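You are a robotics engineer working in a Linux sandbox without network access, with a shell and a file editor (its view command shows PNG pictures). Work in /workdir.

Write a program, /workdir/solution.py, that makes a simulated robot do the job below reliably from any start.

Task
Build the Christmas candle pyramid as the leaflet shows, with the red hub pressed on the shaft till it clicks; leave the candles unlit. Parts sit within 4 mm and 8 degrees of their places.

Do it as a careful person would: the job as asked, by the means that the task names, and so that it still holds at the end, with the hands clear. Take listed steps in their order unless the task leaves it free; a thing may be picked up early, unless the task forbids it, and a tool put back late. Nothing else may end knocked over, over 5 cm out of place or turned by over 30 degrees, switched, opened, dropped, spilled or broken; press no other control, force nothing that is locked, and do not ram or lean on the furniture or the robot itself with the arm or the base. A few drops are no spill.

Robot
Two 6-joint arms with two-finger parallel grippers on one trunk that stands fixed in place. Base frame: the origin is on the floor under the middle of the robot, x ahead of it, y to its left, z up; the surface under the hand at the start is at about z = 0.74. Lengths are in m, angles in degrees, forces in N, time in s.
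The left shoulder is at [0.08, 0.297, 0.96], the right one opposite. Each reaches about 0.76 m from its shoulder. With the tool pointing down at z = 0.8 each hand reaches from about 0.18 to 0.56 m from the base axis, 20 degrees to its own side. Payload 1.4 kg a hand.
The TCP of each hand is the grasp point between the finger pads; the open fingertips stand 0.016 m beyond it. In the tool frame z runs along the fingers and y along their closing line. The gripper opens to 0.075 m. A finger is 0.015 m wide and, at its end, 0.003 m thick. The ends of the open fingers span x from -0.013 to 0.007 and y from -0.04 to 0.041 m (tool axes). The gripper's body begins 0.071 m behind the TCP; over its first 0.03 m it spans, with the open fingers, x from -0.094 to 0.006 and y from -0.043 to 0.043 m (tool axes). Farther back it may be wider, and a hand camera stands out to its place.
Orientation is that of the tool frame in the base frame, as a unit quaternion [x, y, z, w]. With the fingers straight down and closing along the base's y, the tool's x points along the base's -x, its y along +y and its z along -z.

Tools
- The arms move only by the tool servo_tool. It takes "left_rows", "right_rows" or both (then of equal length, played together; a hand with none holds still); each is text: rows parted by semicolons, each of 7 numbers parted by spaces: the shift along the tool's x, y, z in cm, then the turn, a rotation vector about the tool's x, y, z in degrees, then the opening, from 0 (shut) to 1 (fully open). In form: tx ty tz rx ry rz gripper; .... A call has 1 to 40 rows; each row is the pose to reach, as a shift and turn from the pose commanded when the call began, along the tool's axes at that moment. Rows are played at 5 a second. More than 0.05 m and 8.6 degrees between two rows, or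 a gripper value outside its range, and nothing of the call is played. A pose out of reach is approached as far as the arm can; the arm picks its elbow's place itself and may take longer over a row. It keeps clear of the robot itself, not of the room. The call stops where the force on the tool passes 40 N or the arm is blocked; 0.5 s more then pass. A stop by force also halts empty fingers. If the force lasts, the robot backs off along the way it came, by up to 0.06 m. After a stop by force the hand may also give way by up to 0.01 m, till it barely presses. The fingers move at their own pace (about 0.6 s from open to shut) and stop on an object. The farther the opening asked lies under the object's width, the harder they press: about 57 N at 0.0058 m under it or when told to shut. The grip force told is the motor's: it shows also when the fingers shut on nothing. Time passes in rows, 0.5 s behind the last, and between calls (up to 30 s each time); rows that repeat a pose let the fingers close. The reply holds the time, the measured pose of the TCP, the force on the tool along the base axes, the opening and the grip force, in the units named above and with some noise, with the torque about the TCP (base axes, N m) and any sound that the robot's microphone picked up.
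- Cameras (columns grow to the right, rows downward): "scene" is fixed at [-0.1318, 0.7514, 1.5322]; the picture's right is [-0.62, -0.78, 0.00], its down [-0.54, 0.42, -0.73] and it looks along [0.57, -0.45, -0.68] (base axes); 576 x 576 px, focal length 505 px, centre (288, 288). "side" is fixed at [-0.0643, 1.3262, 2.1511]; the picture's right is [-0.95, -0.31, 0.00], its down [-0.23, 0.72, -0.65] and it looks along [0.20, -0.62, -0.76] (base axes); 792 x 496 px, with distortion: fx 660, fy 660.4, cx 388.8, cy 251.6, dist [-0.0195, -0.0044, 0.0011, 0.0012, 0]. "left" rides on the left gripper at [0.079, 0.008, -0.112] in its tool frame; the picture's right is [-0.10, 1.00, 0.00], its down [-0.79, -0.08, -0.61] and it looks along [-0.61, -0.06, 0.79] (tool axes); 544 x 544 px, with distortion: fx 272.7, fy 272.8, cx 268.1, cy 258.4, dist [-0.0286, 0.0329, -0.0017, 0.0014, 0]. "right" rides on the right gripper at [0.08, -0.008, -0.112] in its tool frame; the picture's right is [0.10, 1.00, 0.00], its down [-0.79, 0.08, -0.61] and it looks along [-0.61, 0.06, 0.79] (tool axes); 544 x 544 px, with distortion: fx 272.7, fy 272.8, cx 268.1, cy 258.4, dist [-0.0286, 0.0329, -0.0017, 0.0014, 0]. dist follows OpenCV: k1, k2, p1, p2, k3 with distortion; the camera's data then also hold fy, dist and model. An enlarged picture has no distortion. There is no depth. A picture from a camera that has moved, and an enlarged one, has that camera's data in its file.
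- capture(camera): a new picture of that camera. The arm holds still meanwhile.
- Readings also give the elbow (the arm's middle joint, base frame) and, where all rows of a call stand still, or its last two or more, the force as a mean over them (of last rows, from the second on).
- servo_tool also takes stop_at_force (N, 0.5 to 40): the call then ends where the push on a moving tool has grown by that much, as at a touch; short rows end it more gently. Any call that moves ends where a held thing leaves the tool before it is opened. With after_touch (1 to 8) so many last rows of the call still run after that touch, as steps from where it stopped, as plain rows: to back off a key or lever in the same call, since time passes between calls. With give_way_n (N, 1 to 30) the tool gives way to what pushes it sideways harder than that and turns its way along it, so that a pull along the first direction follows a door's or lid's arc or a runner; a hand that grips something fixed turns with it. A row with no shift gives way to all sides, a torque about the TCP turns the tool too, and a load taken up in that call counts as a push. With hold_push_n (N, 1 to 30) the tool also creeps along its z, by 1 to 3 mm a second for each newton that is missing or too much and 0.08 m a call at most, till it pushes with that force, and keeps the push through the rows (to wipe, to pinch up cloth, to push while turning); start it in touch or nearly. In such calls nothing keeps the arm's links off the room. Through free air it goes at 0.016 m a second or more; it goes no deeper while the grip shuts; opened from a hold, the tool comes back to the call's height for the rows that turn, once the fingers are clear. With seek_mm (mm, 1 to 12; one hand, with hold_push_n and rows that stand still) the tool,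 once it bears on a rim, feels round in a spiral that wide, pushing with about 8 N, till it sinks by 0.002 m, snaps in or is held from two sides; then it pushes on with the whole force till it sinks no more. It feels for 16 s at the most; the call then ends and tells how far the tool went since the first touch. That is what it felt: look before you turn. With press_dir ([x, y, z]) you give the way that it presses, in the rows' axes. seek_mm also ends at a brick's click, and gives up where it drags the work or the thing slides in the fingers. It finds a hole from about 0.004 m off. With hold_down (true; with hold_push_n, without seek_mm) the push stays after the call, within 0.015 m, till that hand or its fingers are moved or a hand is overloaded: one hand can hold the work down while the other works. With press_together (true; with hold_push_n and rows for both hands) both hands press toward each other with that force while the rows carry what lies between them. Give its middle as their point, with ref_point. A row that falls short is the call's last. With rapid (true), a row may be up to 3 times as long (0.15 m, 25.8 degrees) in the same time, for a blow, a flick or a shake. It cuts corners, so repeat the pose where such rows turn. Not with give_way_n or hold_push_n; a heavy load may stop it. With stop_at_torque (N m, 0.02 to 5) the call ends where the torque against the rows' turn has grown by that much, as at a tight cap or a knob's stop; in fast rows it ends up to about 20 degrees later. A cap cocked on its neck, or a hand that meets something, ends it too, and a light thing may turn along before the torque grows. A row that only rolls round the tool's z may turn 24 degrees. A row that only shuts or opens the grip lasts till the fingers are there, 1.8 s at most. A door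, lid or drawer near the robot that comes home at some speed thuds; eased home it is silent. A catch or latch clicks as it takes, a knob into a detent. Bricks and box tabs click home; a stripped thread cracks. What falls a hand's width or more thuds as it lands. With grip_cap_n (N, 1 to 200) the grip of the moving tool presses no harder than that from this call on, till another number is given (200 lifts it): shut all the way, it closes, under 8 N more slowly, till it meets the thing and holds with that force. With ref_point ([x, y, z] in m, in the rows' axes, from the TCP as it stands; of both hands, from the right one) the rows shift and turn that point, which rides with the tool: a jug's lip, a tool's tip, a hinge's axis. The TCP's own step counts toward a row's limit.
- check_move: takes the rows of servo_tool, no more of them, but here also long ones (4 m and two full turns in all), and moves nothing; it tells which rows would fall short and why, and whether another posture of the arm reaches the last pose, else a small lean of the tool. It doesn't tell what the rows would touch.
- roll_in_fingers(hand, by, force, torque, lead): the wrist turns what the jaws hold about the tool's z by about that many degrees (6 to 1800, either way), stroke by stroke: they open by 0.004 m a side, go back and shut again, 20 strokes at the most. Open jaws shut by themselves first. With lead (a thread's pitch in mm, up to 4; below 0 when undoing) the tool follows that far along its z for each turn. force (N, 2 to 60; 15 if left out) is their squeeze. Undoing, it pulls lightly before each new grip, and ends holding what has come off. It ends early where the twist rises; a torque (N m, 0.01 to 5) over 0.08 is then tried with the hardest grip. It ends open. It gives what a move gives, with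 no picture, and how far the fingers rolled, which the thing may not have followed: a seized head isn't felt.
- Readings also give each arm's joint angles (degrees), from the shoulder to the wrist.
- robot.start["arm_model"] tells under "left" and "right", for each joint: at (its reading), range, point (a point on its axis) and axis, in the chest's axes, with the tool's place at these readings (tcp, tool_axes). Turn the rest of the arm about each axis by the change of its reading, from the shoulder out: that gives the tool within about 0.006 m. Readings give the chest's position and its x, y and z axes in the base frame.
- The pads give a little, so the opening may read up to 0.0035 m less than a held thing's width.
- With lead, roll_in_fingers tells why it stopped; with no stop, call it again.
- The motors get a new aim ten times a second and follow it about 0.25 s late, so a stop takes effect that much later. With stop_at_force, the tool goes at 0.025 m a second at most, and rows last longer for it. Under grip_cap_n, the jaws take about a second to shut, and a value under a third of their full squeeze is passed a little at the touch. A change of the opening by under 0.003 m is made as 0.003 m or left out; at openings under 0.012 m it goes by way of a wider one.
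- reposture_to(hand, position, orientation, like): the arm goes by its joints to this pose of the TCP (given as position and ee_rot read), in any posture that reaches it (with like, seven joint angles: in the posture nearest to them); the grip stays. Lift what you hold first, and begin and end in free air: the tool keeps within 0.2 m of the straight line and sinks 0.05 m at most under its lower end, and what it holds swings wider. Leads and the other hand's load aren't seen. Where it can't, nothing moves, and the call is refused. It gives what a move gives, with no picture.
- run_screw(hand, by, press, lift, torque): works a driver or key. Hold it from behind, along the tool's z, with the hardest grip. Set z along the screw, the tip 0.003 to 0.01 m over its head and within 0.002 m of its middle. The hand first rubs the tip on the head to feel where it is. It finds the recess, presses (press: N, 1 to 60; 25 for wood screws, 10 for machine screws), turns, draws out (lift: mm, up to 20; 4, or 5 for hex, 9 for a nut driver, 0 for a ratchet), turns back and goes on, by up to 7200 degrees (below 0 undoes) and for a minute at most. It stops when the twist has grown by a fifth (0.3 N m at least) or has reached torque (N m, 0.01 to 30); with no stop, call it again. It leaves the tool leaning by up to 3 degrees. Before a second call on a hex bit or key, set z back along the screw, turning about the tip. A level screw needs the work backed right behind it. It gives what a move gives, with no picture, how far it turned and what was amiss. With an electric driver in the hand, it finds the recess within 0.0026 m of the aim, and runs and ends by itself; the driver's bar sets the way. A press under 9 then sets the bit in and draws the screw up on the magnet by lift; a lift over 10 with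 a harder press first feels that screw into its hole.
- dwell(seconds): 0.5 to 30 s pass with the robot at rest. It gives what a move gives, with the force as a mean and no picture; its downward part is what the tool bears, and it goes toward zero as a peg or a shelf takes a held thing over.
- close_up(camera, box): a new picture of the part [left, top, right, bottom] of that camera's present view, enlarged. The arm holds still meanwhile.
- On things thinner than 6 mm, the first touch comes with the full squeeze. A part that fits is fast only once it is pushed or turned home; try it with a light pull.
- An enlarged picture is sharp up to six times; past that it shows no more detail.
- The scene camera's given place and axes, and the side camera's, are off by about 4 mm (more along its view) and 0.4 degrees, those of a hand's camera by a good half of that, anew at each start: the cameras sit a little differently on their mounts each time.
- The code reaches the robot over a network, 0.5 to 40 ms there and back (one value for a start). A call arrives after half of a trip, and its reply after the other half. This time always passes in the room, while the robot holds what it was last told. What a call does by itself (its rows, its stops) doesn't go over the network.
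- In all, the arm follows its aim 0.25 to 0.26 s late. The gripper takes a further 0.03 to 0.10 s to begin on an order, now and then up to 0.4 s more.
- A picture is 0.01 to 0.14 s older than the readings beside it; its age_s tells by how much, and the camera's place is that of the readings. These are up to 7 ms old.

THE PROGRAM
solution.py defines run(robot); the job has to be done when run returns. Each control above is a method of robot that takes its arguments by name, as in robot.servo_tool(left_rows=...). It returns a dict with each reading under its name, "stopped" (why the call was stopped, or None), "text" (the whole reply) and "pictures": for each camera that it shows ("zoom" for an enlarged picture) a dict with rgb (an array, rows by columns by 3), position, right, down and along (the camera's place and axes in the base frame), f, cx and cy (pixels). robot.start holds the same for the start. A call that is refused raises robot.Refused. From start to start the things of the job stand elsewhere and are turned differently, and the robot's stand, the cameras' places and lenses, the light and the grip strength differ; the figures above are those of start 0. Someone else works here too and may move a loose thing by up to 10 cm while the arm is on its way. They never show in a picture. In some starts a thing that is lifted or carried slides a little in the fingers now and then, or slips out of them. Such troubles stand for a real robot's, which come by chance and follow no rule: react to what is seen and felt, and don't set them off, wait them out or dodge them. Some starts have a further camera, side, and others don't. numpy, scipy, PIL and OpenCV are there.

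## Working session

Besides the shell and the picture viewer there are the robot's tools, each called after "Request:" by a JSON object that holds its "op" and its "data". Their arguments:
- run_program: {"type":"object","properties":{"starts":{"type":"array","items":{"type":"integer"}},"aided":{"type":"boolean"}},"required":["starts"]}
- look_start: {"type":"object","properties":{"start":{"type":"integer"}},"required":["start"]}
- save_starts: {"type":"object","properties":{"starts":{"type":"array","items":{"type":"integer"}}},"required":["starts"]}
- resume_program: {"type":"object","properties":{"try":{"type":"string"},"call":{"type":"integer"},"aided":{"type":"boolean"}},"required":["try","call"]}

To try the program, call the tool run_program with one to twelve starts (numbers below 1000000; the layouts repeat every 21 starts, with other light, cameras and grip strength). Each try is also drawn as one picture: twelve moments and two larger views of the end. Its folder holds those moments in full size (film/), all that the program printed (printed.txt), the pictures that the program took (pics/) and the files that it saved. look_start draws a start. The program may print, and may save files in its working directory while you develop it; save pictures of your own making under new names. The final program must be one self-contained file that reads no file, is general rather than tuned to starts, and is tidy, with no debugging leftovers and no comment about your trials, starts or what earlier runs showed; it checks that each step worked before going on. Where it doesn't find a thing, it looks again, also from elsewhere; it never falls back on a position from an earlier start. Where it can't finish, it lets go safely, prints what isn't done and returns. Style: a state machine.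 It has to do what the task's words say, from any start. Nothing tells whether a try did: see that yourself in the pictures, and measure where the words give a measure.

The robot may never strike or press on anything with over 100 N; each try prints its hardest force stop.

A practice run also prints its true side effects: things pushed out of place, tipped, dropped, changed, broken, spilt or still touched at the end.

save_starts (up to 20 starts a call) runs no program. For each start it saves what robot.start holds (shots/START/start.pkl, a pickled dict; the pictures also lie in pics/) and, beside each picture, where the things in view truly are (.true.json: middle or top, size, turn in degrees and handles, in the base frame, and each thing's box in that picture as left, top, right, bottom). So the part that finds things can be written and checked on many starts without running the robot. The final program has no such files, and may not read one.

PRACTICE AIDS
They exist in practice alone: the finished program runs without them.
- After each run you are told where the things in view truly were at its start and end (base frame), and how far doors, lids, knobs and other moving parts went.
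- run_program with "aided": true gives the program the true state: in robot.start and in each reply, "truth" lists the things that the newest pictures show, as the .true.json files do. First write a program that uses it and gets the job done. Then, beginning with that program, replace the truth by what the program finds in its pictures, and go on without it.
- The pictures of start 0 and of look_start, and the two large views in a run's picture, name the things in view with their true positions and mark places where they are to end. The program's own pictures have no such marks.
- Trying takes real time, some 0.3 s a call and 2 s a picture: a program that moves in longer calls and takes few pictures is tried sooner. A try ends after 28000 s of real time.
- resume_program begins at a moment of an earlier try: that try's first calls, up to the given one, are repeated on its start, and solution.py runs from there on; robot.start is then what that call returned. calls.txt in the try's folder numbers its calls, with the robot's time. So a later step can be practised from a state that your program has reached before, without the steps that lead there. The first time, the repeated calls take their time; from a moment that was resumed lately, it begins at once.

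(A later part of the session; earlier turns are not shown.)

```bash
cd /workdir; cat src/j_hands.py
```

```text
# ---------------------------------------------------------------------------------------------
# Handling: each step is aimed and checked through the hands' cameras.
# ---------------------------------------------------------------------------------------------

HOVER = 5 * MM
STUCK = 11.5


class Lost(Exception):
    """A thing is not where it was believed to be."""

    def __init__(self, thing):
        super().__init__('the %s is not where it was' % thing.kind.name)
        self.thing = thing


def resting(scale):
    """How a thing may slide and turn on what it lies on."""
    return spread(vec(1, 1, 0.2) * scale, vec(0.15, 0.15, 1) * scale)


def in_hand(thing, scale):
    """How a thing may shift and swing between the pads, in the tool's axes."""
    lever = np.eye(6)
    lever[:3, 3:] = np.cross(thing.local[:3, 3], np.eye(3))
    return lever @ spread(vec(2, 0.5, 2) * scale, vec(1.5, 4, 1.5) * scale) @ lever.T


def play(thing, scale):
    """How a thing may have moved, and each of the parts that carry it."""
    noises = {}
    for part in thing.chain():
        if isinstance(part, Thing):
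            if part.parent is None:
                noises[part] = resting(scale) if part.kind.holds else spread(vec(1, 1, 0) * scale, vec(0, 0, 0.6) * scale)
            elif isinstance(part.parent, Thing):
                noises[part] = spread(vec(0.3, 0.3, 0.15) * scale, vec(0.6, 0.6, 0 if part.fast else 2) * scale)
            else:
                noises[part] = in_hand(part, scale / 2)
    return noises


def stirred(T, radius, count):
    """Poses on a level spiral out from T, and T again."""
    return [shifted(T, polar(radius * math.sqrt(k / count), k * 1.1)) for k in range(count + 1)] + [T]


class Hands:
    def __init__(self, world):
        self.world = world

    def sight(self, eyes, things, scale, reaches, spot=None, wide=2, least=0.42, content=0.62):
        """Measures things, and what carries them, in enlarged pictures of a spot from each of the eyes and whole
        ones from so many of them. Unless it is content with their support, it searches wider.
        Raises Lost for one that has less than the least. A carrier vouches for what is hidden on it,
        and a round one shows its turn by what it carries."""
        spot = spot or (things[0].middle, things[0].shape.radius * 1.15 + 5 * MM)
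        views = [arm.snap() for arm in eyes[:wide]] + [arm.snap(*spot) for arm in eyes]
        loose = things + [rider for rider in self.world.things if rider.parent in things and rider.parent.kind.round]

        def support(fit, thing):
            share, count = fit.support(thing)
            if count >= 40:
                return share
            return support(fit, thing.parent) if thing.seat else share * (count >= 20) if thing is things[0] else 1

        def attempt(scale, reaches):
            fit = self.world.match(eyes, views, {part: noise for thing in loose for part, noise in play(thing, scale).items()}, reaches)
            shares = [support(fit, thing) for thing in things]
            return min(shares), things[np.argmin(shares)], fit

        share, weakest, fit = attempt(scale, reaches)
        if share < content:
            wider = attempt(7, (20, 12, 6, *reaches[-2:]))
            if wider[0] > max(share + 0.12, 0.55):
                share, weakest, fit = wider
        if share < least:
            raise Lost(weakest)
        self.world.accept(fit)
        return views

    def face(self, thing, views):
        """Finds out which way the snowman faces, or which side of a paddle is up."""
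        solids = [solid for solid in self.world.solids() if solid is not thing]
        if thing.kind.name == 'snowman':
            thing.facing = respin(thing, thing.facing + spin_scores(thing.T, thing.shape.spots, views, solids + [thing]))
            log('   facing', '%.1f' % thing.facing.max(), '%.1f' % thing.facing[12:-12].max(), 'yaw %.0f' % (yaw_of(thing.T) / DEG))
        elif thing.shape.flat:
            own, twin = twins(Frame(thing.T, None, thing.shape))
            merits = [refine(frame, views, solids, 1, (4, 2, 1.2))[1] for frame in (own, twin)]
            log('   twin', np.array(merits))
            if merits[1] > merits[0] + 1:
                thing.local = thing.local @ inv(thing.T) @ twin.T

    def study(self, thing):
        """Looks at the snowman from one side after another till it is clear which way it faces."""
        for k in range(4):
            if thing.facing[0] - max(thing.facing[12:-12].max(), 0) > 4:
                break
            toward = -thing.T[:3, 0] - 0.5 * EZ + self.world.rng.normal(0, 0.2 * k, 3)
            self.face(thing, self.sight([self.world.go_to_see(thing, toward)], [thing], 1, (8, 4, 2, 1.2)))

    def examine(self, thing):
        """Whether a close look, from one side or another, shows a thing about where it is believed to be."""
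        inward = unit(thing.chain()[-1].middle - thing.middle + 5 * MM * EX) * (1, 1, 0)
        for k in range(4):
            with contextlib.suppress(Lost, NoWay):
                arm = self.world.go_to_see(thing, inward + vec(0.5, 0, -0.8) + self.world.rng.normal(0, 0.3 * k, 3))
                self.face(thing, self.sight([arm], [thing], 2, (7, 4, 2, 1.2), least=0.5))
                if thing.kind.name == 'snowman':
                    self.study(thing)
                return True
        return False

    def close_on(self, thing, grip):
        """Goes to just behind the grip's pose, aims, goes in and shuts the fingers.
        Where there is little room, or a finger lands on something, it aims again from close by."""
        arm, near = grip.arm, 12 * MM
        self.world.travel(arm, arm.angles(thing.T @ grip.G @ pose((0, 0, -BACK_OFF)))[0], grip.opening)
        self.sight([arm], [thing], 2, (9, 5, 2.5, 1.2))
        arm.glide(thing.T @ grip.G @ pose((0, 0, -near)), 10 * MM)
        back, landings = near * (not thing.kind.holds or grip.opening < grip.width + TAKE_GAP - MM), 0
        for patience in itertools.count():
            if patience > 10 or landings > 2:
                raise Blocked('the fingers do not get round the %s' % thing.kind.name)
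            goal = grip.G @ pose((0, 0, -back))
            arm.hover(thing.T @ goal)
            self.sight([arm], [thing], 0.5, (4, 2, 1.2), least=0.12)
            miss = gap(arm.hand.T, thing.T @ goal)[:3] @ arm.hand.T[:3, :3]
            log('   grasp', 'near' if back else 'miss', miss * 1000, arm.force)
            aimed = (np.abs(miss) < vec(2.2, 1.5, 2.2) * MM * (1 + patience / 6)).all()
            landed = miss[2] > 4 * MM and not back
            if aimed and not back:
                break
            if aimed or landed:
                back, arm.droop, landings = near - back, arm.droop * aimed, landings + landed
        arm.set_grip(0)
        log('   width', arm.width * 1000, grip.width * 1000)
        if not -5 * MM < arm.width - grip.width < 6 * MM:
            arm.set_grip(grip.opening)
            raise Lost(thing)

    def hold(self, arm, thing):
        thing.attach(arm.hand, spread(0.5, 0.5))
        thing.local = inv(thing.kind.squared(inv(thing.local), arm.width))
        arm.held, thing.seat, thing.facing = thing, None, thing.facing * 0.6

    def open(self, arm):
        arm.held = None
        arm.set_grip(arm.width + LEAVE_GAP + 2 * MM)

    def ways_out(self, arm):
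        """Poses a little way off, the freest first."""
        T = arm.hand.T
        ways = unit(vec(*filter(any, itertools.product((-1, 0, 1), repeat=3)))) @ T[:3, :3].T
        poses = shifted(T, ways * np.linspace(0.25, 1, 4)[:, None, None] * BACK_OFF)
        q, room = arm.angles(poses)
        clear = self.world.space(arm).clearance(q, arm.width, arm.load()).reshape(room.shape)
        merit = 2 * clear.min(0) + clear[-1] + 10 * MM * ways @ (EZ if arm.held else -T[:3, 2]) + np.minimum(room[-1], 0)
        return poses[-1, np.argsort(-merit)[:5]]

    def withdraw(self, arm, T, speed):
        """Goes to a pose or, if that is out of reach, some other way into the open."""
        try:
            arm.glide(T, speed)
        except (NoWay, Short) as trouble:
            log('   withdraw', repr(trouble))
            for T in self.ways_out(arm):
                with contextlib.suppress(NoWay, Short):
                    arm.glide(T, speed)
                    return arm.settle()
            raise

    def back_off(self, arm):
        self.withdraw(arm, arm.hand.T @ pose((0, 0, -BACK_OFF)), 8 * MM)

    def lift(self, arm):
        """Raises the hand till what it holds is clear of all else."""
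        T = shifted(arm.hand.T, np.outer((25, 35, 45, 55, 65), EZ) * MM)
        q, room = arm.angles(T)
        clear = self.world.space(arm).clearance(q, arm.width, arm.load())
        self.withdraw(arm, T[np.argmax((room > 0) & (clear > 2 * MM))], 6 * MM)

    def glance(self, arm):
        """Measures the held thing with the hand's own camera. The fingers may hide too much of any but a paddle."""
        if arm.width < 2 * MM:
            raise Lost(arm.held)
        try:
            self.face(arm.held, self.sight([arm], [arm.held], 2, (7, 4, 2, 1.2), least=0.6))
        except Lost:
            arm.held.covariance = arm.held.covariance + in_hand(arm.held, 1)
            if arm.held.shape.flat:
                raise

    def take(self, thing, grip):
        arm = grip.arm
        self.world.park(self.world.other(arm))
        self.close_on(thing, grip)
        T = arm.hand.T
        self.hold(arm, thing)
        self.lift(arm)
        log('   lifted', arm.force)
        if arm.force[2] < -STUCK:
            arm.glide(T, 4 * MM)
            thing.unseat()
            self.open(arm)
            raise Blocked('the %s is stuck' % thing.kind.name)
        self.glance(arm)

    def hand_over(self, thing, grip, posture):
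        world, taker = self.world, grip.arm
        giver = world.other(taker)
        world.park(taker)
        world.travel(giver, posture)
        self.glance(giver)
        self.close_on(thing, grip)
        self.hold(taker, thing)
        self.open(giver)
        self.back_off(giver)
        self.glance(taker)
        world.park(giver)

    def measure(self, eyes, seat, scale, reaches, strain=0.0, wide=1):
        """How far the held thing is off a seat's axis and above its floor."""
        arm, thing = eyes[0], eyes[0].held
        spot = (seat.T[:3, 3] + EZ * seat.depth + thing.middle) / 2, max(50 * MM, 0.85 * thing.shape.radius)
        arm.strain, sunk = strain, -seat.miss(thing)[2] < seat.depth - 5 * MM
        try:
            views = self.sight(eyes, [thing, seat.carrier], scale, reaches, spot, wide, content=0.42 if sunk else 0.62)
        finally:
            arm.strain = 0.0
        if wide > 1:
            self.face(thing, views)
        miss = seat.miss(thing)
        log('   at', (miss[:3] + EZ * seat.depth) * 1000, miss[3:] / DEG, 'short', arm.shortfall() * 1000, arm.force)
        return norm(miss[:2]), -miss[2]

    def insert(self, eyes, seat):
        """Lines the held thing up over a seat, feels for the hole and lowers the thing into it."""
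        arm, thing = eyes[0], eyes[0].held

        def over(height):
            return shifted(seat.goal(thing), EZ * height) @ inv(thing.local)

        for attempt in range(8):
            for _ in range(3):
                arm.hover(over(seat.depth + HOVER))
                if self.measure(eyes, seat, 0.5, (4, 2, 1))[0] < 2.2 * MM:
                    break
            arm.creep([over(seat.depth + MM)] + stirred(over(seat.depth - 3.5 * MM), min(1.5 + attempt / 2, 3) * MM, 6 + 2 * attempt))
            aside, height = self.measure(eyes, seat, 0.6, (4, 2, 1), 0.3)
            stalls = 0
            while height > seat.slack and stalls < 3:
                if height > seat.depth - 1.5 * MM and (aside > 1.1 * MM or stalls):
                    break
                before, push = height, 2 * stalls + 1.5 * (seat.slack < 2 * MM)
                arm.creep(stirred(over(max(height - (4 if stalls else 9) * MM, 0)), MM, 5), push)
                aside, height = self.measure(eyes, seat, 0.7, (5, 2.5, 1.2), push / 6)
                stalls += height > before - 1.5 * MM
            if height <= seat.slack:
                return
            arm.creep([shifted(arm.hand.T, EZ * (seat.depth + 2 * HOVER - height))])
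        raise Blocked('it does not go in')

    def put(self, arm, seats, T):
        """Brings the held thing through some guides into the last of the seats, where the hand's pose will be T."""
        world, thing, seat = self.world, arm.held, seats[-1]
        world.park(world.other(arm))
        mouth = seats[0].T[:3, 3] + EZ * seats[0].depth
        world.travel(arm, arm.angles(shifted(T, mouth + EZ * 15 * MM - seat.T[:3, 3]))[0])
        eyes = world.watch(arm, mouth + np.vstack([with_z(ring(12 * MM, 4), z * MM) for z in (2, 20)]), [thing])
        log('   eyes', len(eyes), [unit(mouth - eye.camera.T[:3, 3]) for eye in eyes], norm(mouth - eyes[-1].camera.T[:3, 3]))
        self.measure(eyes, seats[0], 2, (8, 4, 2, 1.2), wide=2)
        if norm(seats[0].miss(thing)[3:]) > 20 * DEG:
            return
        for stage in seats:
            self.insert(eyes, stage)
        arm.creep([arm.hand.T])
        thing.attach(seat.carrier, spread(0.8, 1.5))
        thing.seat, thing.facing = seat, thing.facing * 0.3
        self.open(arm)
        self.back_off(arm)
        self.face(thing, self.sight(eyes, [thing, seat.carrier], 1.5, (5, 2.5, 1.2), content=0.42))
        log('   final', seat.miss(thing) / vec(MM, MM, MM, DEG, DEG, DEG), 'at', thing.local[:3, 3] * 1000)

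    def press(self, thing, grip):
        """Presses a thing straight down, harder and harder, till it clicks."""
        arm = grip.arm
        self.world.park(self.world.other(arm))
        self.close_on(thing, grip)
        T, clicks = arm.hand.T, arm.clicks
        T = shifted(T, EZ * min(thing.seat.miss(thing)[2], 0))
        log('   press', arm.side, 'lead', arm.lead(arm.q, -EZ * 25) / DEG, 'miss', thing.seat.miss(thing)[:3] * 1000)
        for push in np.linspace(0, MOST_PUSH, 11)[1:]:
            clicked = arm.clicks > clicks
            arm.creep([T, T], push)
            log('   push', push, 'defl', (arm.aim() - arm.reading) / DEG, 'force', arm.force, 'short', arm.shortfall() * 1000)
            if clicked or arm.clicks > clicks and arm.force[2] > 28:
                break
        arm.creep([T])
        self.open(arm)
        self.back_off(arm)
        self.sight([arm], [thing], 2, (7, 4, 2, 1.2))
        log('   pressed', thing.seat.miss(thing) / vec(MM, MM, MM, DEG, DEG, DEG), 'at', thing.local[:3, 3] * 1000, 'base', thing.chain()[-1].T[:3, 3] * 1000)

    def steer(self, handle, carrier, grip, turn, shift):
        """Turns and shifts a carrier by a handle: itself or a part that sits on it."""
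        arm = grip.arm
        self.world.park(self.world.other(arm))
        self.close_on(handle, grip)
        start, parent = arm.hand.T, carrier.parent
        shares = np.linspace(0, 1, 2 + int(max(abs(turn) / (5 * DEG), norm(shift) / (5 * MM))))[1:]
        goals, lead = np.array([steering(carrier, turn * share, shift * share) @ start for share in shares]), np.zeros(3)
        try:
            arm.follow(arm.angles(goals)[0], 8 * MM)
            for _ in range(3):
                lag = (goals[-1] - arm.hand.T)[:3, 3] * (1, 1, 0)
                log('   lag', lag * 1000, arm.force)
                if norm(lag) > 5 * MM and norm(lead + lag) < 40 * MM and arm.angles(shifted(goals[-1], lead + lag))[1] > 0:
                    lead = lead + lag
                    arm.glide(shifted(goals[-1], lead), 6 * MM)
            if lead.any():
                arm.creep([arm.hand.T])
        finally:
            motion = arm.hand.T @ inv(start)
            drift = (apply(motion, carrier.T[:3, 3]) - carrier.T[:3, 3]) * (1, 1, 0)
            T = steering(carrier, yaw_of(motion), drift * (parent is None)) @ carrier.T
            carrier.local = T if parent is None else inv(parent.T) @ T
        log('   steered', yaw_of(motion) / DEG, drift * 1000, arm.force)
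        self.open(arm)
        self.back_off(arm)
        self.sight([arm], [handle], 3, (12, 7, 3.5, 1.5))

    # ----- after a trouble

    def get_free(self, trouble=None):
        """Finds out what the hands still hold. An empty one opens and backs off; then a full one rises."""
        world, stopped = self.world, isinstance(trouble, Stopped)
        reply = world.arms[0].robot.dwell(seconds=1)
        for arm in world.arms:
            arm.take_in(reply)
            arm.droop, arm.command = np.zeros(3), arm.read_pose(reply) if stopped else arm.command
            if arm.held and (arm.width < 2 * MM or '(%s hand): the held thing left' % arm.side in str(trouble)):
                arm.held.lose()
                arm.held = None
        for arm in sorted(world.arms, key=lambda arm: bool(arm.held)):
            if not arm.held and not arm.grip:
                self.open(arm)
            with contextlib.suppress(NoWay, Short):
                if world.space(arm).clearance(arm.q, arm.width, arm.load()) < 6 * MM:
                    self.lift(arm) if arm.held else self.back_off(arm)
            if stopped:
                arm.settle()

    def regain(self, arm):
        """Finds the held thing, however it has slid between the pads. Returns whether it did."""
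        world, thing, pads = self.world, arm.held, arm.hand.T[:3, 3]
        eyes = world.watch(arm, pads + with_z(ring(25 * MM, 4), -20 * MM), [thing])
        views = world.look(eyes, pads - EZ * 0.4 * thing.shape.radius, 1.6 * thing.shape.radius, (9, 5, 2.5))[0]
        frames = [Frame(T, None, thing.shape) for T in slid_poses(thing, views, world.rng)]
        frame, share = best_fit(frames, views, [solid for solid in world.solids() if solid is not thing], 3, (9, 5, 2.5))
        log('   regain', '%.2f' % share, gap(thing.T, frame.T) / vec(MM, MM, MM, DEG, DEG, DEG))
        if share < 0.5:
            return False
        thing.local, thing.covariance, thing.facing = inv(arm.hand.T) @ frame.T, spread(1.5, 2), thing.facing * 0.3
        return True

    def lay_down(self, arm):
        world, thing = self.world, arm.held
        world.park(world.other(arm))
        T = resting_pose(world, arm)
        world.travel(arm, arm.angles(shifted(T, EZ * 20 * MM))[0])
        arm.glide(T, 4 * MM)
        thing.unseat()
        self.open(arm)
        self.back_off(arm)
```

```bash
cd /workdir; cat src/k_job.py
```

```text
# ---------------------------------------------------------------------------------------------
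# The job as a state machine. Each state is a method that returns the next state.
# ---------------------------------------------------------------------------------------------

Step = collections.namedtuple('Step', 'name seats pivot')
LOOSELY = vec(2.3, 2.3, 1.4, 1.8, 1.8, 1.8)
MOST_STATES, MOST_TROUBLES, MOST_TROUBLES_IN_A_ROW = 700, 40, 9


class Job:
    def __init__(self, robot):
        self.robot, self.world = robot, World(robot)
        self.hands = Hands(self.world)
        self.base, self.turntable, self.snowman, self.cross, self.hub = (
            self.world.named(name)[0] for name in ('base', 'turntable', 'snowman', 'cross', 'hub'))
        base, turntable = self.base, self.turntable

        def seats(carrier, radius, angles, z, *sizes):
            return [Seat(carrier, pose(polar(radius * MM, angle * DEG, z * MM), rz(angle * DEG)), *sizes) for angle in angles]

        self.steps = [Step('turntable', seats(base, 0, [0], 6, 12), None),
                      Step('snowman', seats(turntable, 35, [180], 16, 7), turntable),
                      Step('tree', seats(turntable, 35, [60, -60], 16, 7), turntable),
                      Step('pillar', seats(base, 73.5, [45, -45, 135, -135], 8, 10), None),
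                      Step('cross', seats(base, 0, [0], 133, 12, 2, 56), None),
                      Step('candle', seats(base, 85, [0, 90, -90, 180], 6, 12), base),
                      Step('hub', seats(turntable, 0, [30], 165, 15, 6), turntable),
                      Step('paddle', seats(self.hub, 19, range(0, 360, 60), 7, 13), turntable)]
        self.step, self.route, self.trouble, self.motion = None, NO_ROUTE, None, None
        self.shaken, self.twist, self.most_seated = False, 0.0, 0
        self.tries, self.troubles, self.surveys = collections.Counter(), 0, 0

    def run(self, state=None):
        state = state or self.survey
        for _ in range(MOST_STATES):
            log('==', state.__name__, 'call', self.robot.n, 'cpu %.0f' % time.process_time())
            try:
                state = state()
            except Exception as trouble:
                log('!! trouble', repr(trouble), '' if isinstance(trouble, (Blocked, Lost)) else __import__('traceback').format_exc())
                self.trouble, self.troubles, self.shaken = trouble, self.troubles + 1, self.shaken or not isinstance(trouble, NoWay)
                state = self.recover if self.troubles < MOST_TROUBLES and self.may('recover', MOST_TROUBLES_IN_A_ROW) else None
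            if state is None:
                break
        self.finish()

    def may(self, what, most):
        """Counts a try at something since the last part was seated. Returns whether it is allowed."""
        self.tries[what] += 1
        return self.tries[what] <= most

    def free_seats(self, step):
        return [seat for seat in step.seats if not any(part.seat is seat for part in self.world.parts)]

    # ----- finding the parts

    def survey(self):
        """Looks over the whole kit, checks what is known of each part and searches for the others."""
        world, views = self.world, []
        left, right = world.arms
        if not world.things:
            right.glide(right.stand @ pose((0.27, -0.22, 1.02), tool_axes(0, 0)), 30 * MM)
        for arm in world.arms:
            if arm.gain is None and arm is right:
                right.anchor = left.stand @ pose(right.root)
                right.moved_to(right.reading)
            if arm.gain is None:
                world.find_tray(arm)
            else:
                arm.forget()
            stations = [(spot + world.rng.normal(0, 0.015, 2) * bool(self.surveys), slant + world.rng.normal(0, 0.15, 2) * bool(self.surveys), spin)
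                        for spot, slant, spin in STATIONS[arm.side]]
            taken = world.tour(arm, stations, 0.35)
            if len(taken) < len(stations):
                world.find_tray(arm)
                taken = world.tour(arm, stations, 0.35)
            views += taken
        unchecked = [thing for thing in world.things if not world.holder(thing)]
        for _ in range(4):
            for thing in sorted(unchecked, key=lambda thing: len(thing.chain())):
                if all(part.known for part in thing.chain()):
                    unchecked.remove(thing)
                    self.check(thing, views)
            self.search_seats(views)
            if len(world.things) == len(world.parts) and not unchecked:
                break
            world.find(views, *WHOLE_KIT)
        self.shaken = False
        self.surveys += 1
        return self.survey if len(world.things) < len(world.parts) and self.may('search', 1) else self.choose

    def check(self, thing, views):
        """What has been built is given up only after a closer look. While it sits, it stays where it was measured."""
        def sits():
            return not thing.seat or self.fixed(thing) or thing.seat.takes(thing, LOOSELY)

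        if thing is self.turntable and thing.seat:
            self.world.find_turn(thing, self.hub, views)
        measured = thing.local
        shown = self.world.confirm(thing, thing.T, views, True)
        if not (shown and sits()) and (thing.seat or len(self.world.riders(thing)) > 1):
            shown = self.hands.examine(thing)
            log('   examined', thing.kind.name, shown, thing.seat and thing.seat.miss(thing) / vec(MM, MM, MM, DEG, DEG, DEG))
        elif thing.seat:
            thing.local = measured
        if not shown:
            thing.lose()
        elif not sits():
            thing.unseat()

    def fixed(self, thing):
        """Whether later parts sit on the thing, and so show that it sits well."""
        if thing.kind.name == 'pillar':
            return bool(self.cross.seat)
        return thing in (self.turntable, self.cross, self.hub) and self.hub.fast or len(self.world.riders(thing)) > 1

    def search_seats(self, views):
        """A part that has slipped from the fingers may have fallen into its place."""
        for step in self.steps:
            for seat in self.free_seats(step):
                if not (seat.carrier.seat or seat.carrier is self.base and self.base.known):
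                    continue
                loose = [part for part in self.world.named(step.name) if not part.parent]
                part = next((part for part in loose if part.known and seat.takes(part, LOOSELY)), None) or next(
                    (part for part in loose if not part.known), None)
                if part and (part.known or self.world.confirm(part, seat.T, views, False)):
                    if self.hands.examine(part) and seat.takes(part, 1.15):
                        part.attach(seat.carrier, part.covariance)
                        part.seat = seat

    # ----- the leaflet's steps

    def choose(self):
        """Takes up the first step that isn't done."""
        world, base = self.world, self.base
        seated = sum(bool(part.seat) for part in world.parts)
        if seated > self.most_seated:
            self.most_seated, self.tries = seated, collections.Counter()
            for arm in world.arms:
                arm.shyness /= 2
        if self.shaken:
            return self.survey
        self.step = next((step for step in self.steps if self.free_seats(step)), None)
        if self.hub.seat and not self.hub.fast:
            return self.press
        if self.step is None:
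            return self.inspect
        if self.step.name not in ('hub', 'paddle') and not self.tries['turn'] and not world.loads() and base.known:
            if abs(self.twist) > 12 * DEG and self.may('turn back', 2):
                self.motion = base, -self.twist, np.zeros(3)
                return self.steer
            if base.T[0, 3] > 18 * MM and self.may('shift', 2):
                self.motion = base, 0.0, vec(0, np.clip(base.T[1, 3], -20 * MM, 20 * MM), 0) - base.T[:3, 3] * (1, 1, 0)
                return self.steer
        return self.plan

    def router(self, tight=False):
        """Parts that lie on the base come first, and so do seats at the back, as the parts in front would be in the way."""
        world, step = self.world, self.step
        things = [thing for thing in world.named(step.name) if thing.known and not thing.seat]
        if not things or not all(part.known for part in step.seats[0].carrier.chain()):
            raise NoWay('not in sight: ' + ', '.join(part.kind.name for part in world.parts if not part.known))
        things = ([thing for thing in things if world.holder(thing)]
                  or [thing for thing in things if norm((thing.middle - self.base.middle)[:2]) < 100 * MM and thing.failures < 4]
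                  or [thing for thing in things if not buried(world, thing)] or things)
        seats = self.free_seats(step)
        if step.name in ('pillar', 'tree'):
            farthest = max(seat.T[0, 3] for seat in seats)
            seats = [seat for seat in seats if seat.T[0, 3] > farthest - 40 * MM]
        return Router(world, things, seats[:1] if step.name == 'candle' else seats, step.pivot or self.base, self.route, tight)

    def plan(self):
        """Chooses how the next part gets to its seat. The longer that takes, the less it asks of a route."""
        world, step = self.world, self.step
        if step.name == 'snowman' and self.snowman.known:
            self.hands.study(self.snowman)
        t0 = time.time()  # dev
        span = 0 if not step.pivot else 90 if step.pivot is self.base else 45 if step.name == 'hub' else 180
        turns = [turn * DEG for turn in range(15 - span, span, 15) if turn]
        good = GOOD - max(self.tries['pass'] + self.tries['turn'] - 2, 0) * MM
        route = self.router().best(turns, good)
        if route.score < 3 * MM and not world.loads():
            tight = self.router(tight=True).best(turns, good)
            route = tight if tight.score > 1.4 * route.score else route
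        log('   route', step.name, '%.1f' % (route.score * 1000), [(g.arm.side, round(math.acos(-g.G[2, 2]) / DEG), np.round(apply(g.G, (-.003, 0, .006)) * 1000)) for g in route.grips], 'turn %.0f' % (route.turn / DEG), '%.1fs' % (time.time() - t0))
        if not route.score:
            raise NoWay('no grip brings the %s to its place' % step.name)
        self.route = route
        if route.turn and not (route.grips and (world.loads() or self.router().spoils(route))):
            self.tries['turn'] += 1
            self.motion = step.pivot, route.turn, np.zeros(3)
            return self.steer
        return self.take if not world.holder(route.thing) else self.hand_over if route.grips else self.put

    def steer(self):
        """Turns the rotor or the base, or shifts the base, stroke by stroke."""
        world = self.world
        carrier, turn, shift = self.motion
        handles = world.riders(self.hub) if carrier is self.turntable and self.hub.fast else [carrier]
        handle, grip, share = stroke(world, handles, carrier, turn, shift)
        if not grip:
            raise NoWay('the %s cannot be moved' % carrier.kind.name)
        log('   stroke', carrier.kind.name, handle.kind.name, grip.arm.side, 'lean %.0f' % (math.acos(-grip.G[2, 2]) / DEG), 'at', grip.G[:3, 3] * 1000, '%.0f' % (turn / DEG), shift * 1000, 'share %.2f' % share, '%.1f' % (grip.score * 1000))
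        before = carrier.T
        self.hands.steer(handle, carrier, grip, turn * share, shift * share)
        moved = gap(before, carrier.T)
        log('   moved', moved[:3] * 1000, moved[3:] / DEG)
        self.twist += moved[5] * (carrier is self.base)
        self.motion = carrier, turn and turn - moved[5], shift * (1 - share)
        more = abs(self.motion[1]) > 7 * DEG or share < 1 and np.any(shift)
        return self.steer if more and self.may('stroke', 12) else self.plan if world.loads() else self.choose

    def take(self):
        self.hands.take(self.route.thing, self.route.grips[0])
        return self.plan

    def hand_over(self):
        self.tries['pass'] += 1
        self.hands.hand_over(self.route.thing, self.route.grips[1], self.route.posture)
        return self.plan

    def put(self):
        """The cross slides down the shaft, over its shoulder, before it meets the pillars."""
        thing, guides = self.route.thing, []
        arm = self.world.holder(thing)
        score, seat, T = self.router().seating(0.0)
        log('   put', arm.side, 'lean %.0f' % (math.acos(-T[2, 2]) / DEG), seat.T[:3, 3] * 1000, '%.1f' % (score * 1000))
        if thing is self.cross:
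            axes = (inv(self.turntable.T) @ seat.T)[:3, :3]
            guides = [Seat(self.turntable, pose(EZ * z * MM, axes), 8, 5.5) for z in (172, 156)]
        clicks = arm.clicks
        self.hands.put(arm, guides + [seat], T)
        self.hub.fast |= thing is self.hub and arm.clicks > clicks
        return self.plan if arm.held else self.verify

    def verify(self):
        """A part that doesn't sit well is taken out and put in again."""
        thing = self.route.thing
        if thing is self.snowman:
            self.hands.study(thing)
        if not (thing.fast or thing.seat.takes(thing) or self.hands.examine(thing) and thing.seat.takes(thing, 1.15)) and self.may('again', 4):
            thing.unseat()
        return self.choose

    def press(self):
        grip = pressing_grip(self.world, self.hub)
        if not grip or not self.may('press', 4):
            raise NoWay('the hub cannot be pressed home')
        clicks = grip.arm.clicks
        try:
            self.hands.press(self.hub, grip)
        finally:
            self.hub.fast = grip.arm.clicks > clicks
        self.hub.fast |= self.tries['press'] > 1 and self.hub.seat.miss(self.hub)[2] > -0.7 * MM
        if self.hub.fast:
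            self.hub.local = inv(self.turntable.T) @ self.hub.seat.goal(self.hub)
        return self.choose

    def inspect(self):
        """Brings the snowman to the front and looks everything over once more."""
        turn = -yaw_of(self.turntable.local)
        if abs(turn) > 5 * DEG and self.may('front', 3):
            self.motion = self.turntable, turn, np.zeros(3)
            return self.steer
        return self.survey if self.may('inspect', 1) else None

    # ----- troubles and the end

    def recover(self):
        """Frees the hands. A part that is still in one is kept, unless it can't be made out or fails again and again."""
        self.hands.get_free(self.trouble)
        if self.route.thing:
            self.route.thing.failures += 1
        for arm in self.world.arms:
            if arm.held:
                if not self.hands.regain(arm) or not arm.held.failures % 4:
                    return self.lay_down
                if not isinstance(self.trouble, Lost) or self.trouble.thing is arm.held:
                    return self.plan
        return self.survey

    def lay_down(self):
        self.hands.lay_down(next(arm for arm in self.world.arms if arm.held))
        return self.survey

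    def finish(self):
        """Empties the hands, takes them away and tells what isn't done."""
        for arm in self.world.arms:
            if arm.held:
                    self.hands.lay_down(arm)
            for arm in self.world.arms:
                arm.held = None
            self.hands.get_free(self.trouble)
        for arm in self.world.arms:
                self.world.park(arm)
        undone = ['%s (%d)' % (step.name, len(self.free_seats(step))) for step in self.steps if self.free_seats(step)]
        undone += ['pressing the hub'] * (not self.hub.fast)
        print('Not done: %s. Last trouble: %s.' % (', '.join(undone), self.trouble) if undone else 'The pyramid is built.')


def run(robot):
    Job(robot).run()
```

```bash
cd /workdir; cat src/h_world.py
```

```text
# ---------------------------------------------------------------------------------------------
# The parts: how each may be held, and what is known of where it is.
# ---------------------------------------------------------------------------------------------

SPIN = 10 * DEG
STEM_HEIGHT = 18.3 * MM
SIGHT = ry(-16 * DEG) @ EZ
TILTS = np.concatenate([np.arange(-165, 0, 15), np.arange(0, 60, 6), np.arange(60, 181, 15)]) * DEG
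HOLDERS = {'turntable': [(45, -319, 1)], 'cross': [(45, -192, 0)],
           'pillar': [(-88, -138 - 46 * k, 2) for k in range(4)], 'candle': [(-162, -55 - 48 * k, 0) for k in range(4)],
           'paddle': [(x, y, 7.5) for x in (-140, -4) for y in (170, 245, 320)]}
WHOLE_KIT = vec(-0.33, -0.41), vec(0.14, 0.48)
STATIONS = {'left': [((-0.05, 0.03), (0, 0), 0), ((-0.19, 0.12), (0, 0.2), -0.6), ((-0.18, 0.32), (0, -0.1), 0.6),
                     ((0.02, 0.28), (0.2, 0), 0), ((-0.08, 0.2), (0.5, 0), 0), ((-0.2, 0.25), (0, 0.5), -1.2),
                     ((-0.19, -0.05), (0, -0.2), 0)],
            'right': [((-0.19, -0.3), (0, 0), 0), ((-0.17, -0.1), (0, 0), 0.6), ((0, -0.12), (0.3, 0), 0),
                      ((0, -0.3), (0.2, 0), -0.6), ((-0.14, -0.22), (0.4, 0.3), 0)]}


class Kind:
    """count: how many the kit has. rolls: the turns about x at which it may rest.
    period: the turn about z that leaves it as good as before. A hold is a spot, its width, how far it lies beyond
    the TCP, a turn of the closing line about x, and how much less it is liked than the best. In mm and degrees."""

    def __init__(self, name, shape, count, rolls, period, holds):
        self.name, self.shape, self.count, self.holds = name, shape, count, holds
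        self.rolls, self.period = vec(*rolls) * DEG, period * DEG
        self.tries = 80 if name in ('snowman', 'paddle') else 12 * count + 12
        self.round = self.period < 1.5 * SPIN
        self.spins = pose(rotation=rz(np.arange(1 if shape.flat else 36) * SPIN))
        self.likes = self.spins[::round(self.period / SPIN)]

    def by_blade(self, width):
        return self.shape.flat & np.greater(width, 18 * MM)

    def squared(self, G, width):
        """What becomes of grasps once the pads have turned a paddle's stem square to them."""
        askew = wrap(np.arctan2(G[..., 2, 1], G[..., 1, 1]), math.pi / 2) * (self.shape.flat & ~self.by_blade(width))
        return turned(G, rx(-askew), EZ * STEM_HEIGHT)

    def prepare(self, arm):
        """Lists the poses of the hand, in the part's frame, in which only the pads meet the part."""
        grasps = []
        for (spot, width, depth, roll, cost), tilt in itertools.product(self.holds, TILTS):
            for flip in (0, math.pi) if self.shape.flat else (0,):
                axes = rx(roll * DEG) @ tool_axes(0, tilt, flip)
                G = self.spins @ pose(vec(*spot) * MM - axes @ vec(1.5 if depth > 10 else 0.2 * depth - 4.3, 0, depth) * MM, axes)
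                points = apply(inv(G[:9:2]), self.shape.skin)
                if min(hand_distance(arm, points, (width + extra) * MM).min() for extra in (4, 12)) > 0.5 * MM:
                    grasps.append((G, np.full(len(G), width * MM), np.full(len(G), cost * MM)))
        self.grasps, self.widths, self.costs = (np.concatenate(column) for column in zip(*grasps or rim_grasps()))
        self.square = np.abs(self.grasps[:, 1, 1] * self.grasps[:, 2, 1]) * self.shape.flat < 0.01


def rim_grasps():
    """The base is held by its rim, a corner of one finger dipped into a candle's hole, the hand tilted clear of the cross."""
    for side, lean, tilt in itertools.product((1, -1), (18, 26, 34), (0, 9, 12)):
        axes = rx(-side * tilt * DEG) @ tool_axes(0, lean * DEG)
        G = pose(rotation=rz(np.arange(4) * math.pi / 2)) @ pose((vec(-1.8, side * 85, 13.8) - axes @ vec(6, -side * 13.4, 14.5)) * MM, axes)
        yield G, np.full(4, 8 * MM), np.full(4, (abs(lean - 26) / 12 + tilt ** 2 / 60) * MM)


def make_kinds():
    def along(*holds):
        return [((0, 0, z), width, depth, 0, cost) for z, width, depth, cost in holds]

    stem = [((x, 0, STEM_HEIGHT / MM), 10.3 + 2.2 * abs(askew), depth, roll + 15 * askew, cost + 1.5 * abs(askew))
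            for x, depth, cost in ((22, 7, 0), (36, 7, 1), (8, 11, 3), (20, 11, 1), (33, 11, 2), (46, 11, 2.5))
            for roll in (0, 90) for askew in (0, 1, -1)]
    blade = [((97, 0, STEM_HEIGHT / MM), 43.4, 11, 30.5 + askew, 6 + abs(askew) / 10) for askew in (0, 10, -10)]
    return {kind.name: kind for kind in (
        Kind('base', base_shape(), 1, [0], 90, []),
        Kind('candle', candle_shape(), 4, [0, 0, 90], 10, along((56, 14, 6, 0), (38, 14, 8, 0.5), (22, 14, 6, 1))),
        Kind('pillar', pillar_shape(), 4, [0, 0, 90], 10, along((119, 16, 5, 0), (68, 15, 6, 0), (17, 16, 5, 1))),
        Kind('tree', tree_shape(), 2, [0, 103], 10, along((34, 24, 9, 0.5), (20, 30, 7, 0), (47, 18, 10, 2.5))),
        Kind('hub', hub_shape(), 1, [0, 0, 90, 140], 60, along((31, 16, 6, 0), (31, 16, 9, 0.5), (11, 57.8, 7, 3))),
        Kind('cross', cross_shape(), 1, [0, 0, 170], 90, along((18, 27.4, 9, 0), (20, 27.4, 9, 0.5), (21, 27.4, 10, 1))),
        Kind('turntable', turntable_shape(), 1, [0, 0, 12, 109], 10,
             along((140, 8, 3, 0), (100, 8, 3, 0), (65, 8, 3, 0), (170, 5, 6, 3))),
        Kind('snowman', snowman_shape(), 1, [0, 94], 360, along((44, 22, 7, 0), (19, 28, 7, 1))),
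        Kind('paddle', paddle_shape(), 6, np.arange(5, 360, 15), 360, stem + blade))}


class Thing(Frame):
    """A part. Its covariance is in its parent's axes. For the snowman, facing gathers what tells its spin.
    The hub is fast once it has clicked."""

    def __init__(self, kind):
        super().__init__(pose(), None, kind.shape)
        self.kind, self.seat, self.known, self.fast, self.failures = kind, None, False, False, 0
        self.covariance, self.facing = spread(1.5, 1.5), np.zeros(len(SPINS))

    def attach(self, parent, covariance):
        super().attach(parent)
        self.covariance = covariance

    def unseat(self):
        self.attach(None, spread(1.5, 1.5))
        self.seat = None

    def lose(self):
        self.unseat()
        self.known, self.facing = False, 0 * self.facing


class Seat:
    """A place of the leaflet, in the frame of the part that carries it, how far a part sinks into it,
    how much of that it may be short when it is let go, and how far above the mouth its way down begins."""

    def __init__(self, carrier, local, depth, slack=1.5, rise=15):
        self.carrier, self.local, self.depth, self.slack, self.rise = carrier, local, depth * MM, slack * MM, rise * MM

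    @property
    def T(self):
        return self.carrier.T @ self.local

    def goal(self, thing):
        """The thing's pose in the seat that needs the least turn from its present one."""
        yaw, period = yaw_of(inv(self.T) @ thing.T), thing.kind.period
        return self.T @ pose(rotation=rz(yaw if thing.kind.round else round(yaw / period) * period))

    def hidden(self, eyes):
        """From which of some places, in the seat's frame, its carrier hides its mouth."""
        return self.carrier.shape.hides(apply(self.local, EZ * (self.depth + 4 * MM)), apply(self.local, eyes), MM)

    def miss(self, thing):
        return gap(thing.T, self.goal(thing))

    def takes(self, thing, leeway=1.0):
        """Whether the thing sits in the seat, well within what the leaflet allows."""
        miss = self.miss(thing) / leeway
        return norm(miss[:2]) < 3 * MM and abs(miss[2]) < self.slack + 1.2 * MM and norm(miss[3:]) < 6.5 * DEG


class World:
    def __init__(self, robot):
        self.kinds = make_kinds()
        self.tray = Frame(pose(), None, tray_shape())
        news = {}
        self.arms = [Arm(robot, side, news) for side in ('left', 'right')]
        self.parts = [Thing(kind) for kind in self.kinds.values() for _ in range(kind.count)]
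        self.unseen = Frame(pose(), None, Shape(grain=12).box(-120, 130, -390, 0, 180, 185).done())
        self.rng = np.random.default_rng(0)
        for kind in self.kinds.values():
            kind.prepare(self.arms[0])

    @property
    def things(self):
        return [part for part in self.parts if part.known]

    def named(self, name):
        return [part for part in self.parts if part.kind.name == name]

    def other(self, arm):
        return self.arms[arm is self.arms[0]]

    def holder(self, thing):
        return next((arm for arm in self.arms if arm.held is thing), None)

    def riders(self, carrier):
        return [thing for thing in self.things if carrier in thing.chain()]

    def hands(self):
        return [solid for arm in self.arms for solid in arm.solids()]

    def loads(self):
        return [arm.held for arm in self.arms if arm.held]

    def solids(self):
        return [self.tray] + self.things + self.hands()

    def space(self, arm, skip=(), alone=False):
        """Till the tall turntable has been found, the hands stay above it wherever it may be."""
        skip = list(skip) + self.riders(arm.hand) + (self.riders(self.other(arm).hand) if alone else [])
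        return Space(arm, [self.tray] + [thing for thing in self.things if thing not in skip]
                     + [self.unseen] * (not self.things), None if alone else self.other(arm))

    # ----- looking

    def match(self, arms, views, loose, reaches):
        """Fits the hands by the tray, and the loose things (each with how far it may have moved) with them.
        Nothing is changed till the fit is accepted."""
        free = {arm.hand: arm.doubt() for arm in arms} | {thing: thing.covariance + noise for thing, noise in loose.items()}
        before = [frame.local for frame in free]
        fit = Fit(views, [self.tray] + list(loose), self.solids(), free, reaches)
        fit.arms, fit.views, fit.poses = arms, views, [frame.local for frame in free]
        for frame, local in zip(free, before):
            frame.local = local
        return fit

    def accept(self, fit):
        for frame, local in zip(fit.free, fit.poses):
            frame.local = local
        for arm in fit.arms:
            arm.learn(fit.spread(arm.hand))
        for thing in fit.free[len(fit.arms):]:
            thing.covariance = fit.spread(thing)

    def look(self, arms, spot, radius, reaches):
        """A whole and an enlarged picture from each arm. Returns them and whether they showed where the hands are."""
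        fit = self.match(arms, [arm.snap() for arm in arms] + [arm.snap(spot, radius) for arm in arms], {}, reaches)
        if fit.support()[0] > 0.45:
            self.accept(fit)
        return fit.views, fit.support()[0] > 0.45

    def locate(self, arm):
        """Finds the tray in one picture without a close guess. Returns whether it did."""
        view, best = arm.snap(), (0.62, None)
        view.gain = None
        Fit([view], arm.fingers, arm.solids(), {arm.camera: spread(2.5, 0.2)}, (6, 3, 1.5))
        arm.stalk.local = pose(arm.camera.local[:3, 3])
        for camera in camera_guesses(view, [self.tray]):
            arm.hand.local = camera @ inv(arm.camera.local)
            share, count = Fit([view], [self.tray], self.solids(), {arm.hand: spread(15, 2)}, (12, 8, 5, 2.5)).support()
            if count > 150 and share > best[0]:
                best = share, arm.hand.local
        found = best[1]
        if found is not None:
            arm.anchor = shifted(arm.anchor, (found - arm.true_pose(arm.state))[:3, 3] * (1, 1, 0))
            arm.doubt()
            arm.hand.local = found
            arm.learn(spread(3, 0.5))
            arm.gain = view.balance(self.tray)
            self.accept(self.match([arm], [view], {}, (5, 2.5, 1.5)))
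        arm.moved_to(arm.reading)
        return found is not None

    def find_tray(self, arm):
        self.park(self.other(arm))
        for x, y in itertools.product((-0.13, -0.19, -0.07), (0, -0.07, 0.07)):
            self.travel(arm, self.vantage(arm, vec(x, y + (0.08 if arm.side == 'left' else -0.15), 0), 0.42, vec(0.3, 0, -1)))
            if self.locate(arm):
                return
        raise Blocked('the tray is not in sight')

    def tour(self, arm, stations, distance):
        """Views from above each station: a spot, the slant of the sight and the hand's spin."""
        views = []
        self.park(self.other(arm))
        for spot, slant, spin in stations:
            with contextlib.suppress(NoWay):
                self.travel(arm, self.vantage(arm, vec(*spot, 0), distance, vec(*slant, -1), spin))
                taken, sure = self.look([arm], vec(*spot, 0), distance / 2, (14, 7, 3.5, 1.5))
                views += [view.keep(self.hands() + self.loads()) for view in taken if sure]
        return views

    def confirm(self, thing, T, views, unseen):
        """Whether the views show the thing at about this pose, which it then takes. Where they hardly show
        that place at all, the answer is unseen."""
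        frame = Frame(T, None, thing.shape)
        solids = [self.tray] + [other for other in self.things if other is not thing]
        refine(frame, best_views(views, frame, 6), solids, 2, (6, 4, 3), not thing.known)
        share, count = frame.seen
        log('   confirm', thing.kind.name, '%.2f/%d' % frame.seen, gap(T, frame.T) / vec(MM, MM, MM, DEG, DEG, DEG))
        if count < 50:
            return unseen
        if share > 0.55:
            self.adopt(thing, frame.T, thing.parent)
        return share > 0.55

    def find_turn(self, rotor, hub, views):
        """The rotor spins at a touch. Finds its turn, and that of the hub on it, by all that rides on them."""
        riders, views = self.riders(rotor), best_views(views, rotor, 4)
        free = {part: spread(0.3, (0.1, 0.1, 5)) for part in (rotor, hub) if part in riders}
        start = [part.local for part in free]
        best = 0, start
        for k in range(36):
            for part, local in zip(free, start):
                part.local = local @ pose(rotation=rz(k * SPIN * (part is rotor)))
            fit = Fit(views, riders, [self.tray] + self.things, free, (9, 4, 2.5))
            share = np.mean([share for share, count in map(fit.support, riders) if count > 20] or [0]) + 0.05 * (k == 0)
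            best = max(best, (share, [part.local for part in free]), key=operator.itemgetter(0))
            if k == 0 and share > 0.75:
                break
        for part, local in zip(free, best[1]):
            part.local = local
        log('   rotor', '%.2f' % best[0], [round(yaw_of(inv(a) @ b) / DEG, 1) for a, b in zip(start, best[1])])

    def find(self, views, low, high):
        """Looks in a box for the parts that aren't known, first in the tray's holders."""
        hints = [(self.kinds[name], pose(vec(*spot) * MM)) for name in HOLDERS for spot in HOLDERS[name]]
        evidence = Evidence([view for view in views if view.dist is not None], low, high)
        for thing in self.things:
            evidence.explain(thing)
        for kind in self.kinds.values():
            missing = [part for part in self.named(kind.name) if not part.known]
            if missing:
                solids = [thing for thing in self.things if not any(part in thing.chain() for part in missing)]
                guesses = [(1, T) for hint, T in hints if hint is kind] + evidence.guesses(kind.shape, kind.rolls, self.rng)
                for part, frame in zip(missing, detect(kind, len(missing), views, guesses, [self.tray] + solids)):
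                    self.adopt(part, frame.T)
                    evidence.explain(part)
                    log('   found', kind.name, '%.2f' % frame.share, part.T[:3, 3] * 1000, 'tilt %.0f yaw %.0f' % (math.acos(min(1, part.T[2, 2])) / DEG, yaw_of(part.T) / DEG))

    def adopt(self, part, T, parent=None):
        """Of the poses that look alike, takes the one nearest to the last. The base lies flat on the tray."""
        likes = T @ pose(rotation=rz(np.arange(part.shape.symmetry) * 2 * math.pi / part.shape.symmetry))
        T = min(likes, key=lambda like: norm(gap(part.T, like)[3:]))
        part.known, part.parent, part.local = True, None, T
        part.attach(parent, spread(1.5, 1.5))
        if not part.kind.holds:
            part.local, part.covariance = pose(T[:3, 3] * (1, 1, 0), rz(yaw_of(T))), spread((1.5, 1.5, 0.1), (0.05, 0.05, 1))

    # ----- going places

    def travel(self, arm, q, opening=None):
        """Takes the arm, with what it holds, to a posture by a free way."""
        way = self.space(arm).way(arm.q, q, max(arm.width, opening or 0), arm.load())
        if way is None:
            raise NoWay('no free way')
        if opening is not None:
            arm.grip = opening / FULL_OPENING
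        arm.droop = np.zeros(3)
        arm.follow([q for q in way for _ in range(2)][:-1], 30 * MM)

    def first_free(self, arm, q, margin, wish=None):
        space = self.space(arm)
        for some in np.array_split(q, 1 + len(q) // 12):
            for posture in some[space.clearance(some, arm.width, arm.load()) > margin]:
                if wish is None or wish(posture):
                    return posture
        raise NoWay('no free place for the hand')

    def park(self, arm):
        """Takes the arm out of the other's way."""
        side = np.sign(arm.root[1])
        q, room = arm.angles(arm.stand @ pose([(0.24, side * y, z) for z in (1.02, 1.06) for y in (0.38, 0.33, 0.28, 0.24, 0.2)],
                                              tool_axes(0, 8 * DEG)))
        q = q[room > 0]
        q = q[np.minimum(self.space(arm).clearance(q, arm.width, arm.load()), 15 * MM).argmax()]
        if np.abs(q - arm.q).max() > 10 * DEG:
            self.travel(arm, q)

    def outlooks(self, arm, spot, distance):
        """Postures in which the hand's camera sees a spot above the fingers, their sights, spins and costs."""
        bearing = math.atan2(*(spot - arm.footing()[:3, 3])[1::-1])
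        headings, leans, spins, stretch = (grid.ravel() for grid in np.meshgrid(
            bearing + np.arange(-60, 61, 20) * DEG, np.arange(-20, 71, 10) * DEG, np.arange(-90, 91, 30) * DEG, (1, 1.25, 1.6)))
        axes = tool_axes(headings, leans, spins)
        sight = axes @ SIGHT
        q, room = arm.angles(pose(spot - sight * distance * stretch[:, None] - axes @ arm.camera.local[:3, 3], axes))
        cost = stretch + 0.1 * np.abs(q[:, 4]) + 0.02 / np.maximum(room, 1e-3)
        return [column[room > 0.05] for column in (q, sight, spins, cost)]

    def vantage(self, arm, spot, distance, toward=-EZ, spin=0.0, wish=None):
        """A free posture from which the hand's camera sees a spot, looking about that way."""
        q, sight, spins, cost = self.outlooks(arm, spot, distance)
        order = np.argsort(cost + norm(sight - unit(toward)) + 0.2 * np.abs(spins - spin))
        return self.first_free(arm, q[order[:300]], 15 * MM, wish)

    def clear_view(self, arm, points, skip):
        """A test of whether the camera, in a posture, sees most of some points."""
        other = self.other(arm)
        solids, balls = [solid for solid in self.things + other.solids() if solid not in skip], other.balls_at(other.q)

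        def test(posture):
            eye = apply(arm.pose_at(posture), arm.camera.local[:3, 3])
            rays = eye + (points - eye) * np.linspace(0, 1, 20)[:, None, None]
            hidden = (norm(rays[..., None, :] - balls) < LINK_RADII).any((0, 2))
            for solid in solids:
                back = inv(solid.T)
                hidden |= solid.shape.hides(apply(back, eye), apply(back, points), 0.5 * MM)
            return hidden.mean() < 0.25

        return test

    def go_to_see(self, thing, toward):
        """Brings the free hand that can best look that way at a thing there, and returns its arm."""
        spot, distance = thing.middle, max(0.2, 2.6 * thing.shape.radius)

        def cost(arm):
            _, sight, _, costs = self.outlooks(arm, spot, distance)
            return (costs + norm(sight - unit(toward))).min(initial=9)

        arm = min((arm for arm in self.arms if not arm.held), key=cost)
        if not self.other(arm).held:
            self.park(self.other(arm))
        points = (spot + apply(thing.T, thing.shape.corners)) / 2
        try:
            q = self.vantage(arm, spot, distance, toward, wish=self.clear_view(arm, points, [thing]))
        except NoWay:
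            q = self.vantage(arm, spot, distance, toward)
        self.travel(arm, q)
        return arm

    def watch(self, worker, points, skip):
        """Brings the other hand's camera to see some points across the worker's line of sight. Returns the arms that see."""
        arm, spot = self.other(worker), points.mean(0)
        q, sight, spins, cost = self.outlooks(arm, spot, 0.27)
        across = np.abs(sight @ unit(spot - worker.camera.T[:3, 3]))
        try:
            order = np.argsort(0.6 * cost + 2 * across ** 2 + np.abs(sight[:, 2] + 0.6) + 0.05 * np.abs(spins))
            self.travel(arm, self.first_free(arm, q[order[:400]], 16 * MM, self.clear_view(arm, points, skip)))
        except NoWay:
            return [worker]
        return [worker, arm]
```

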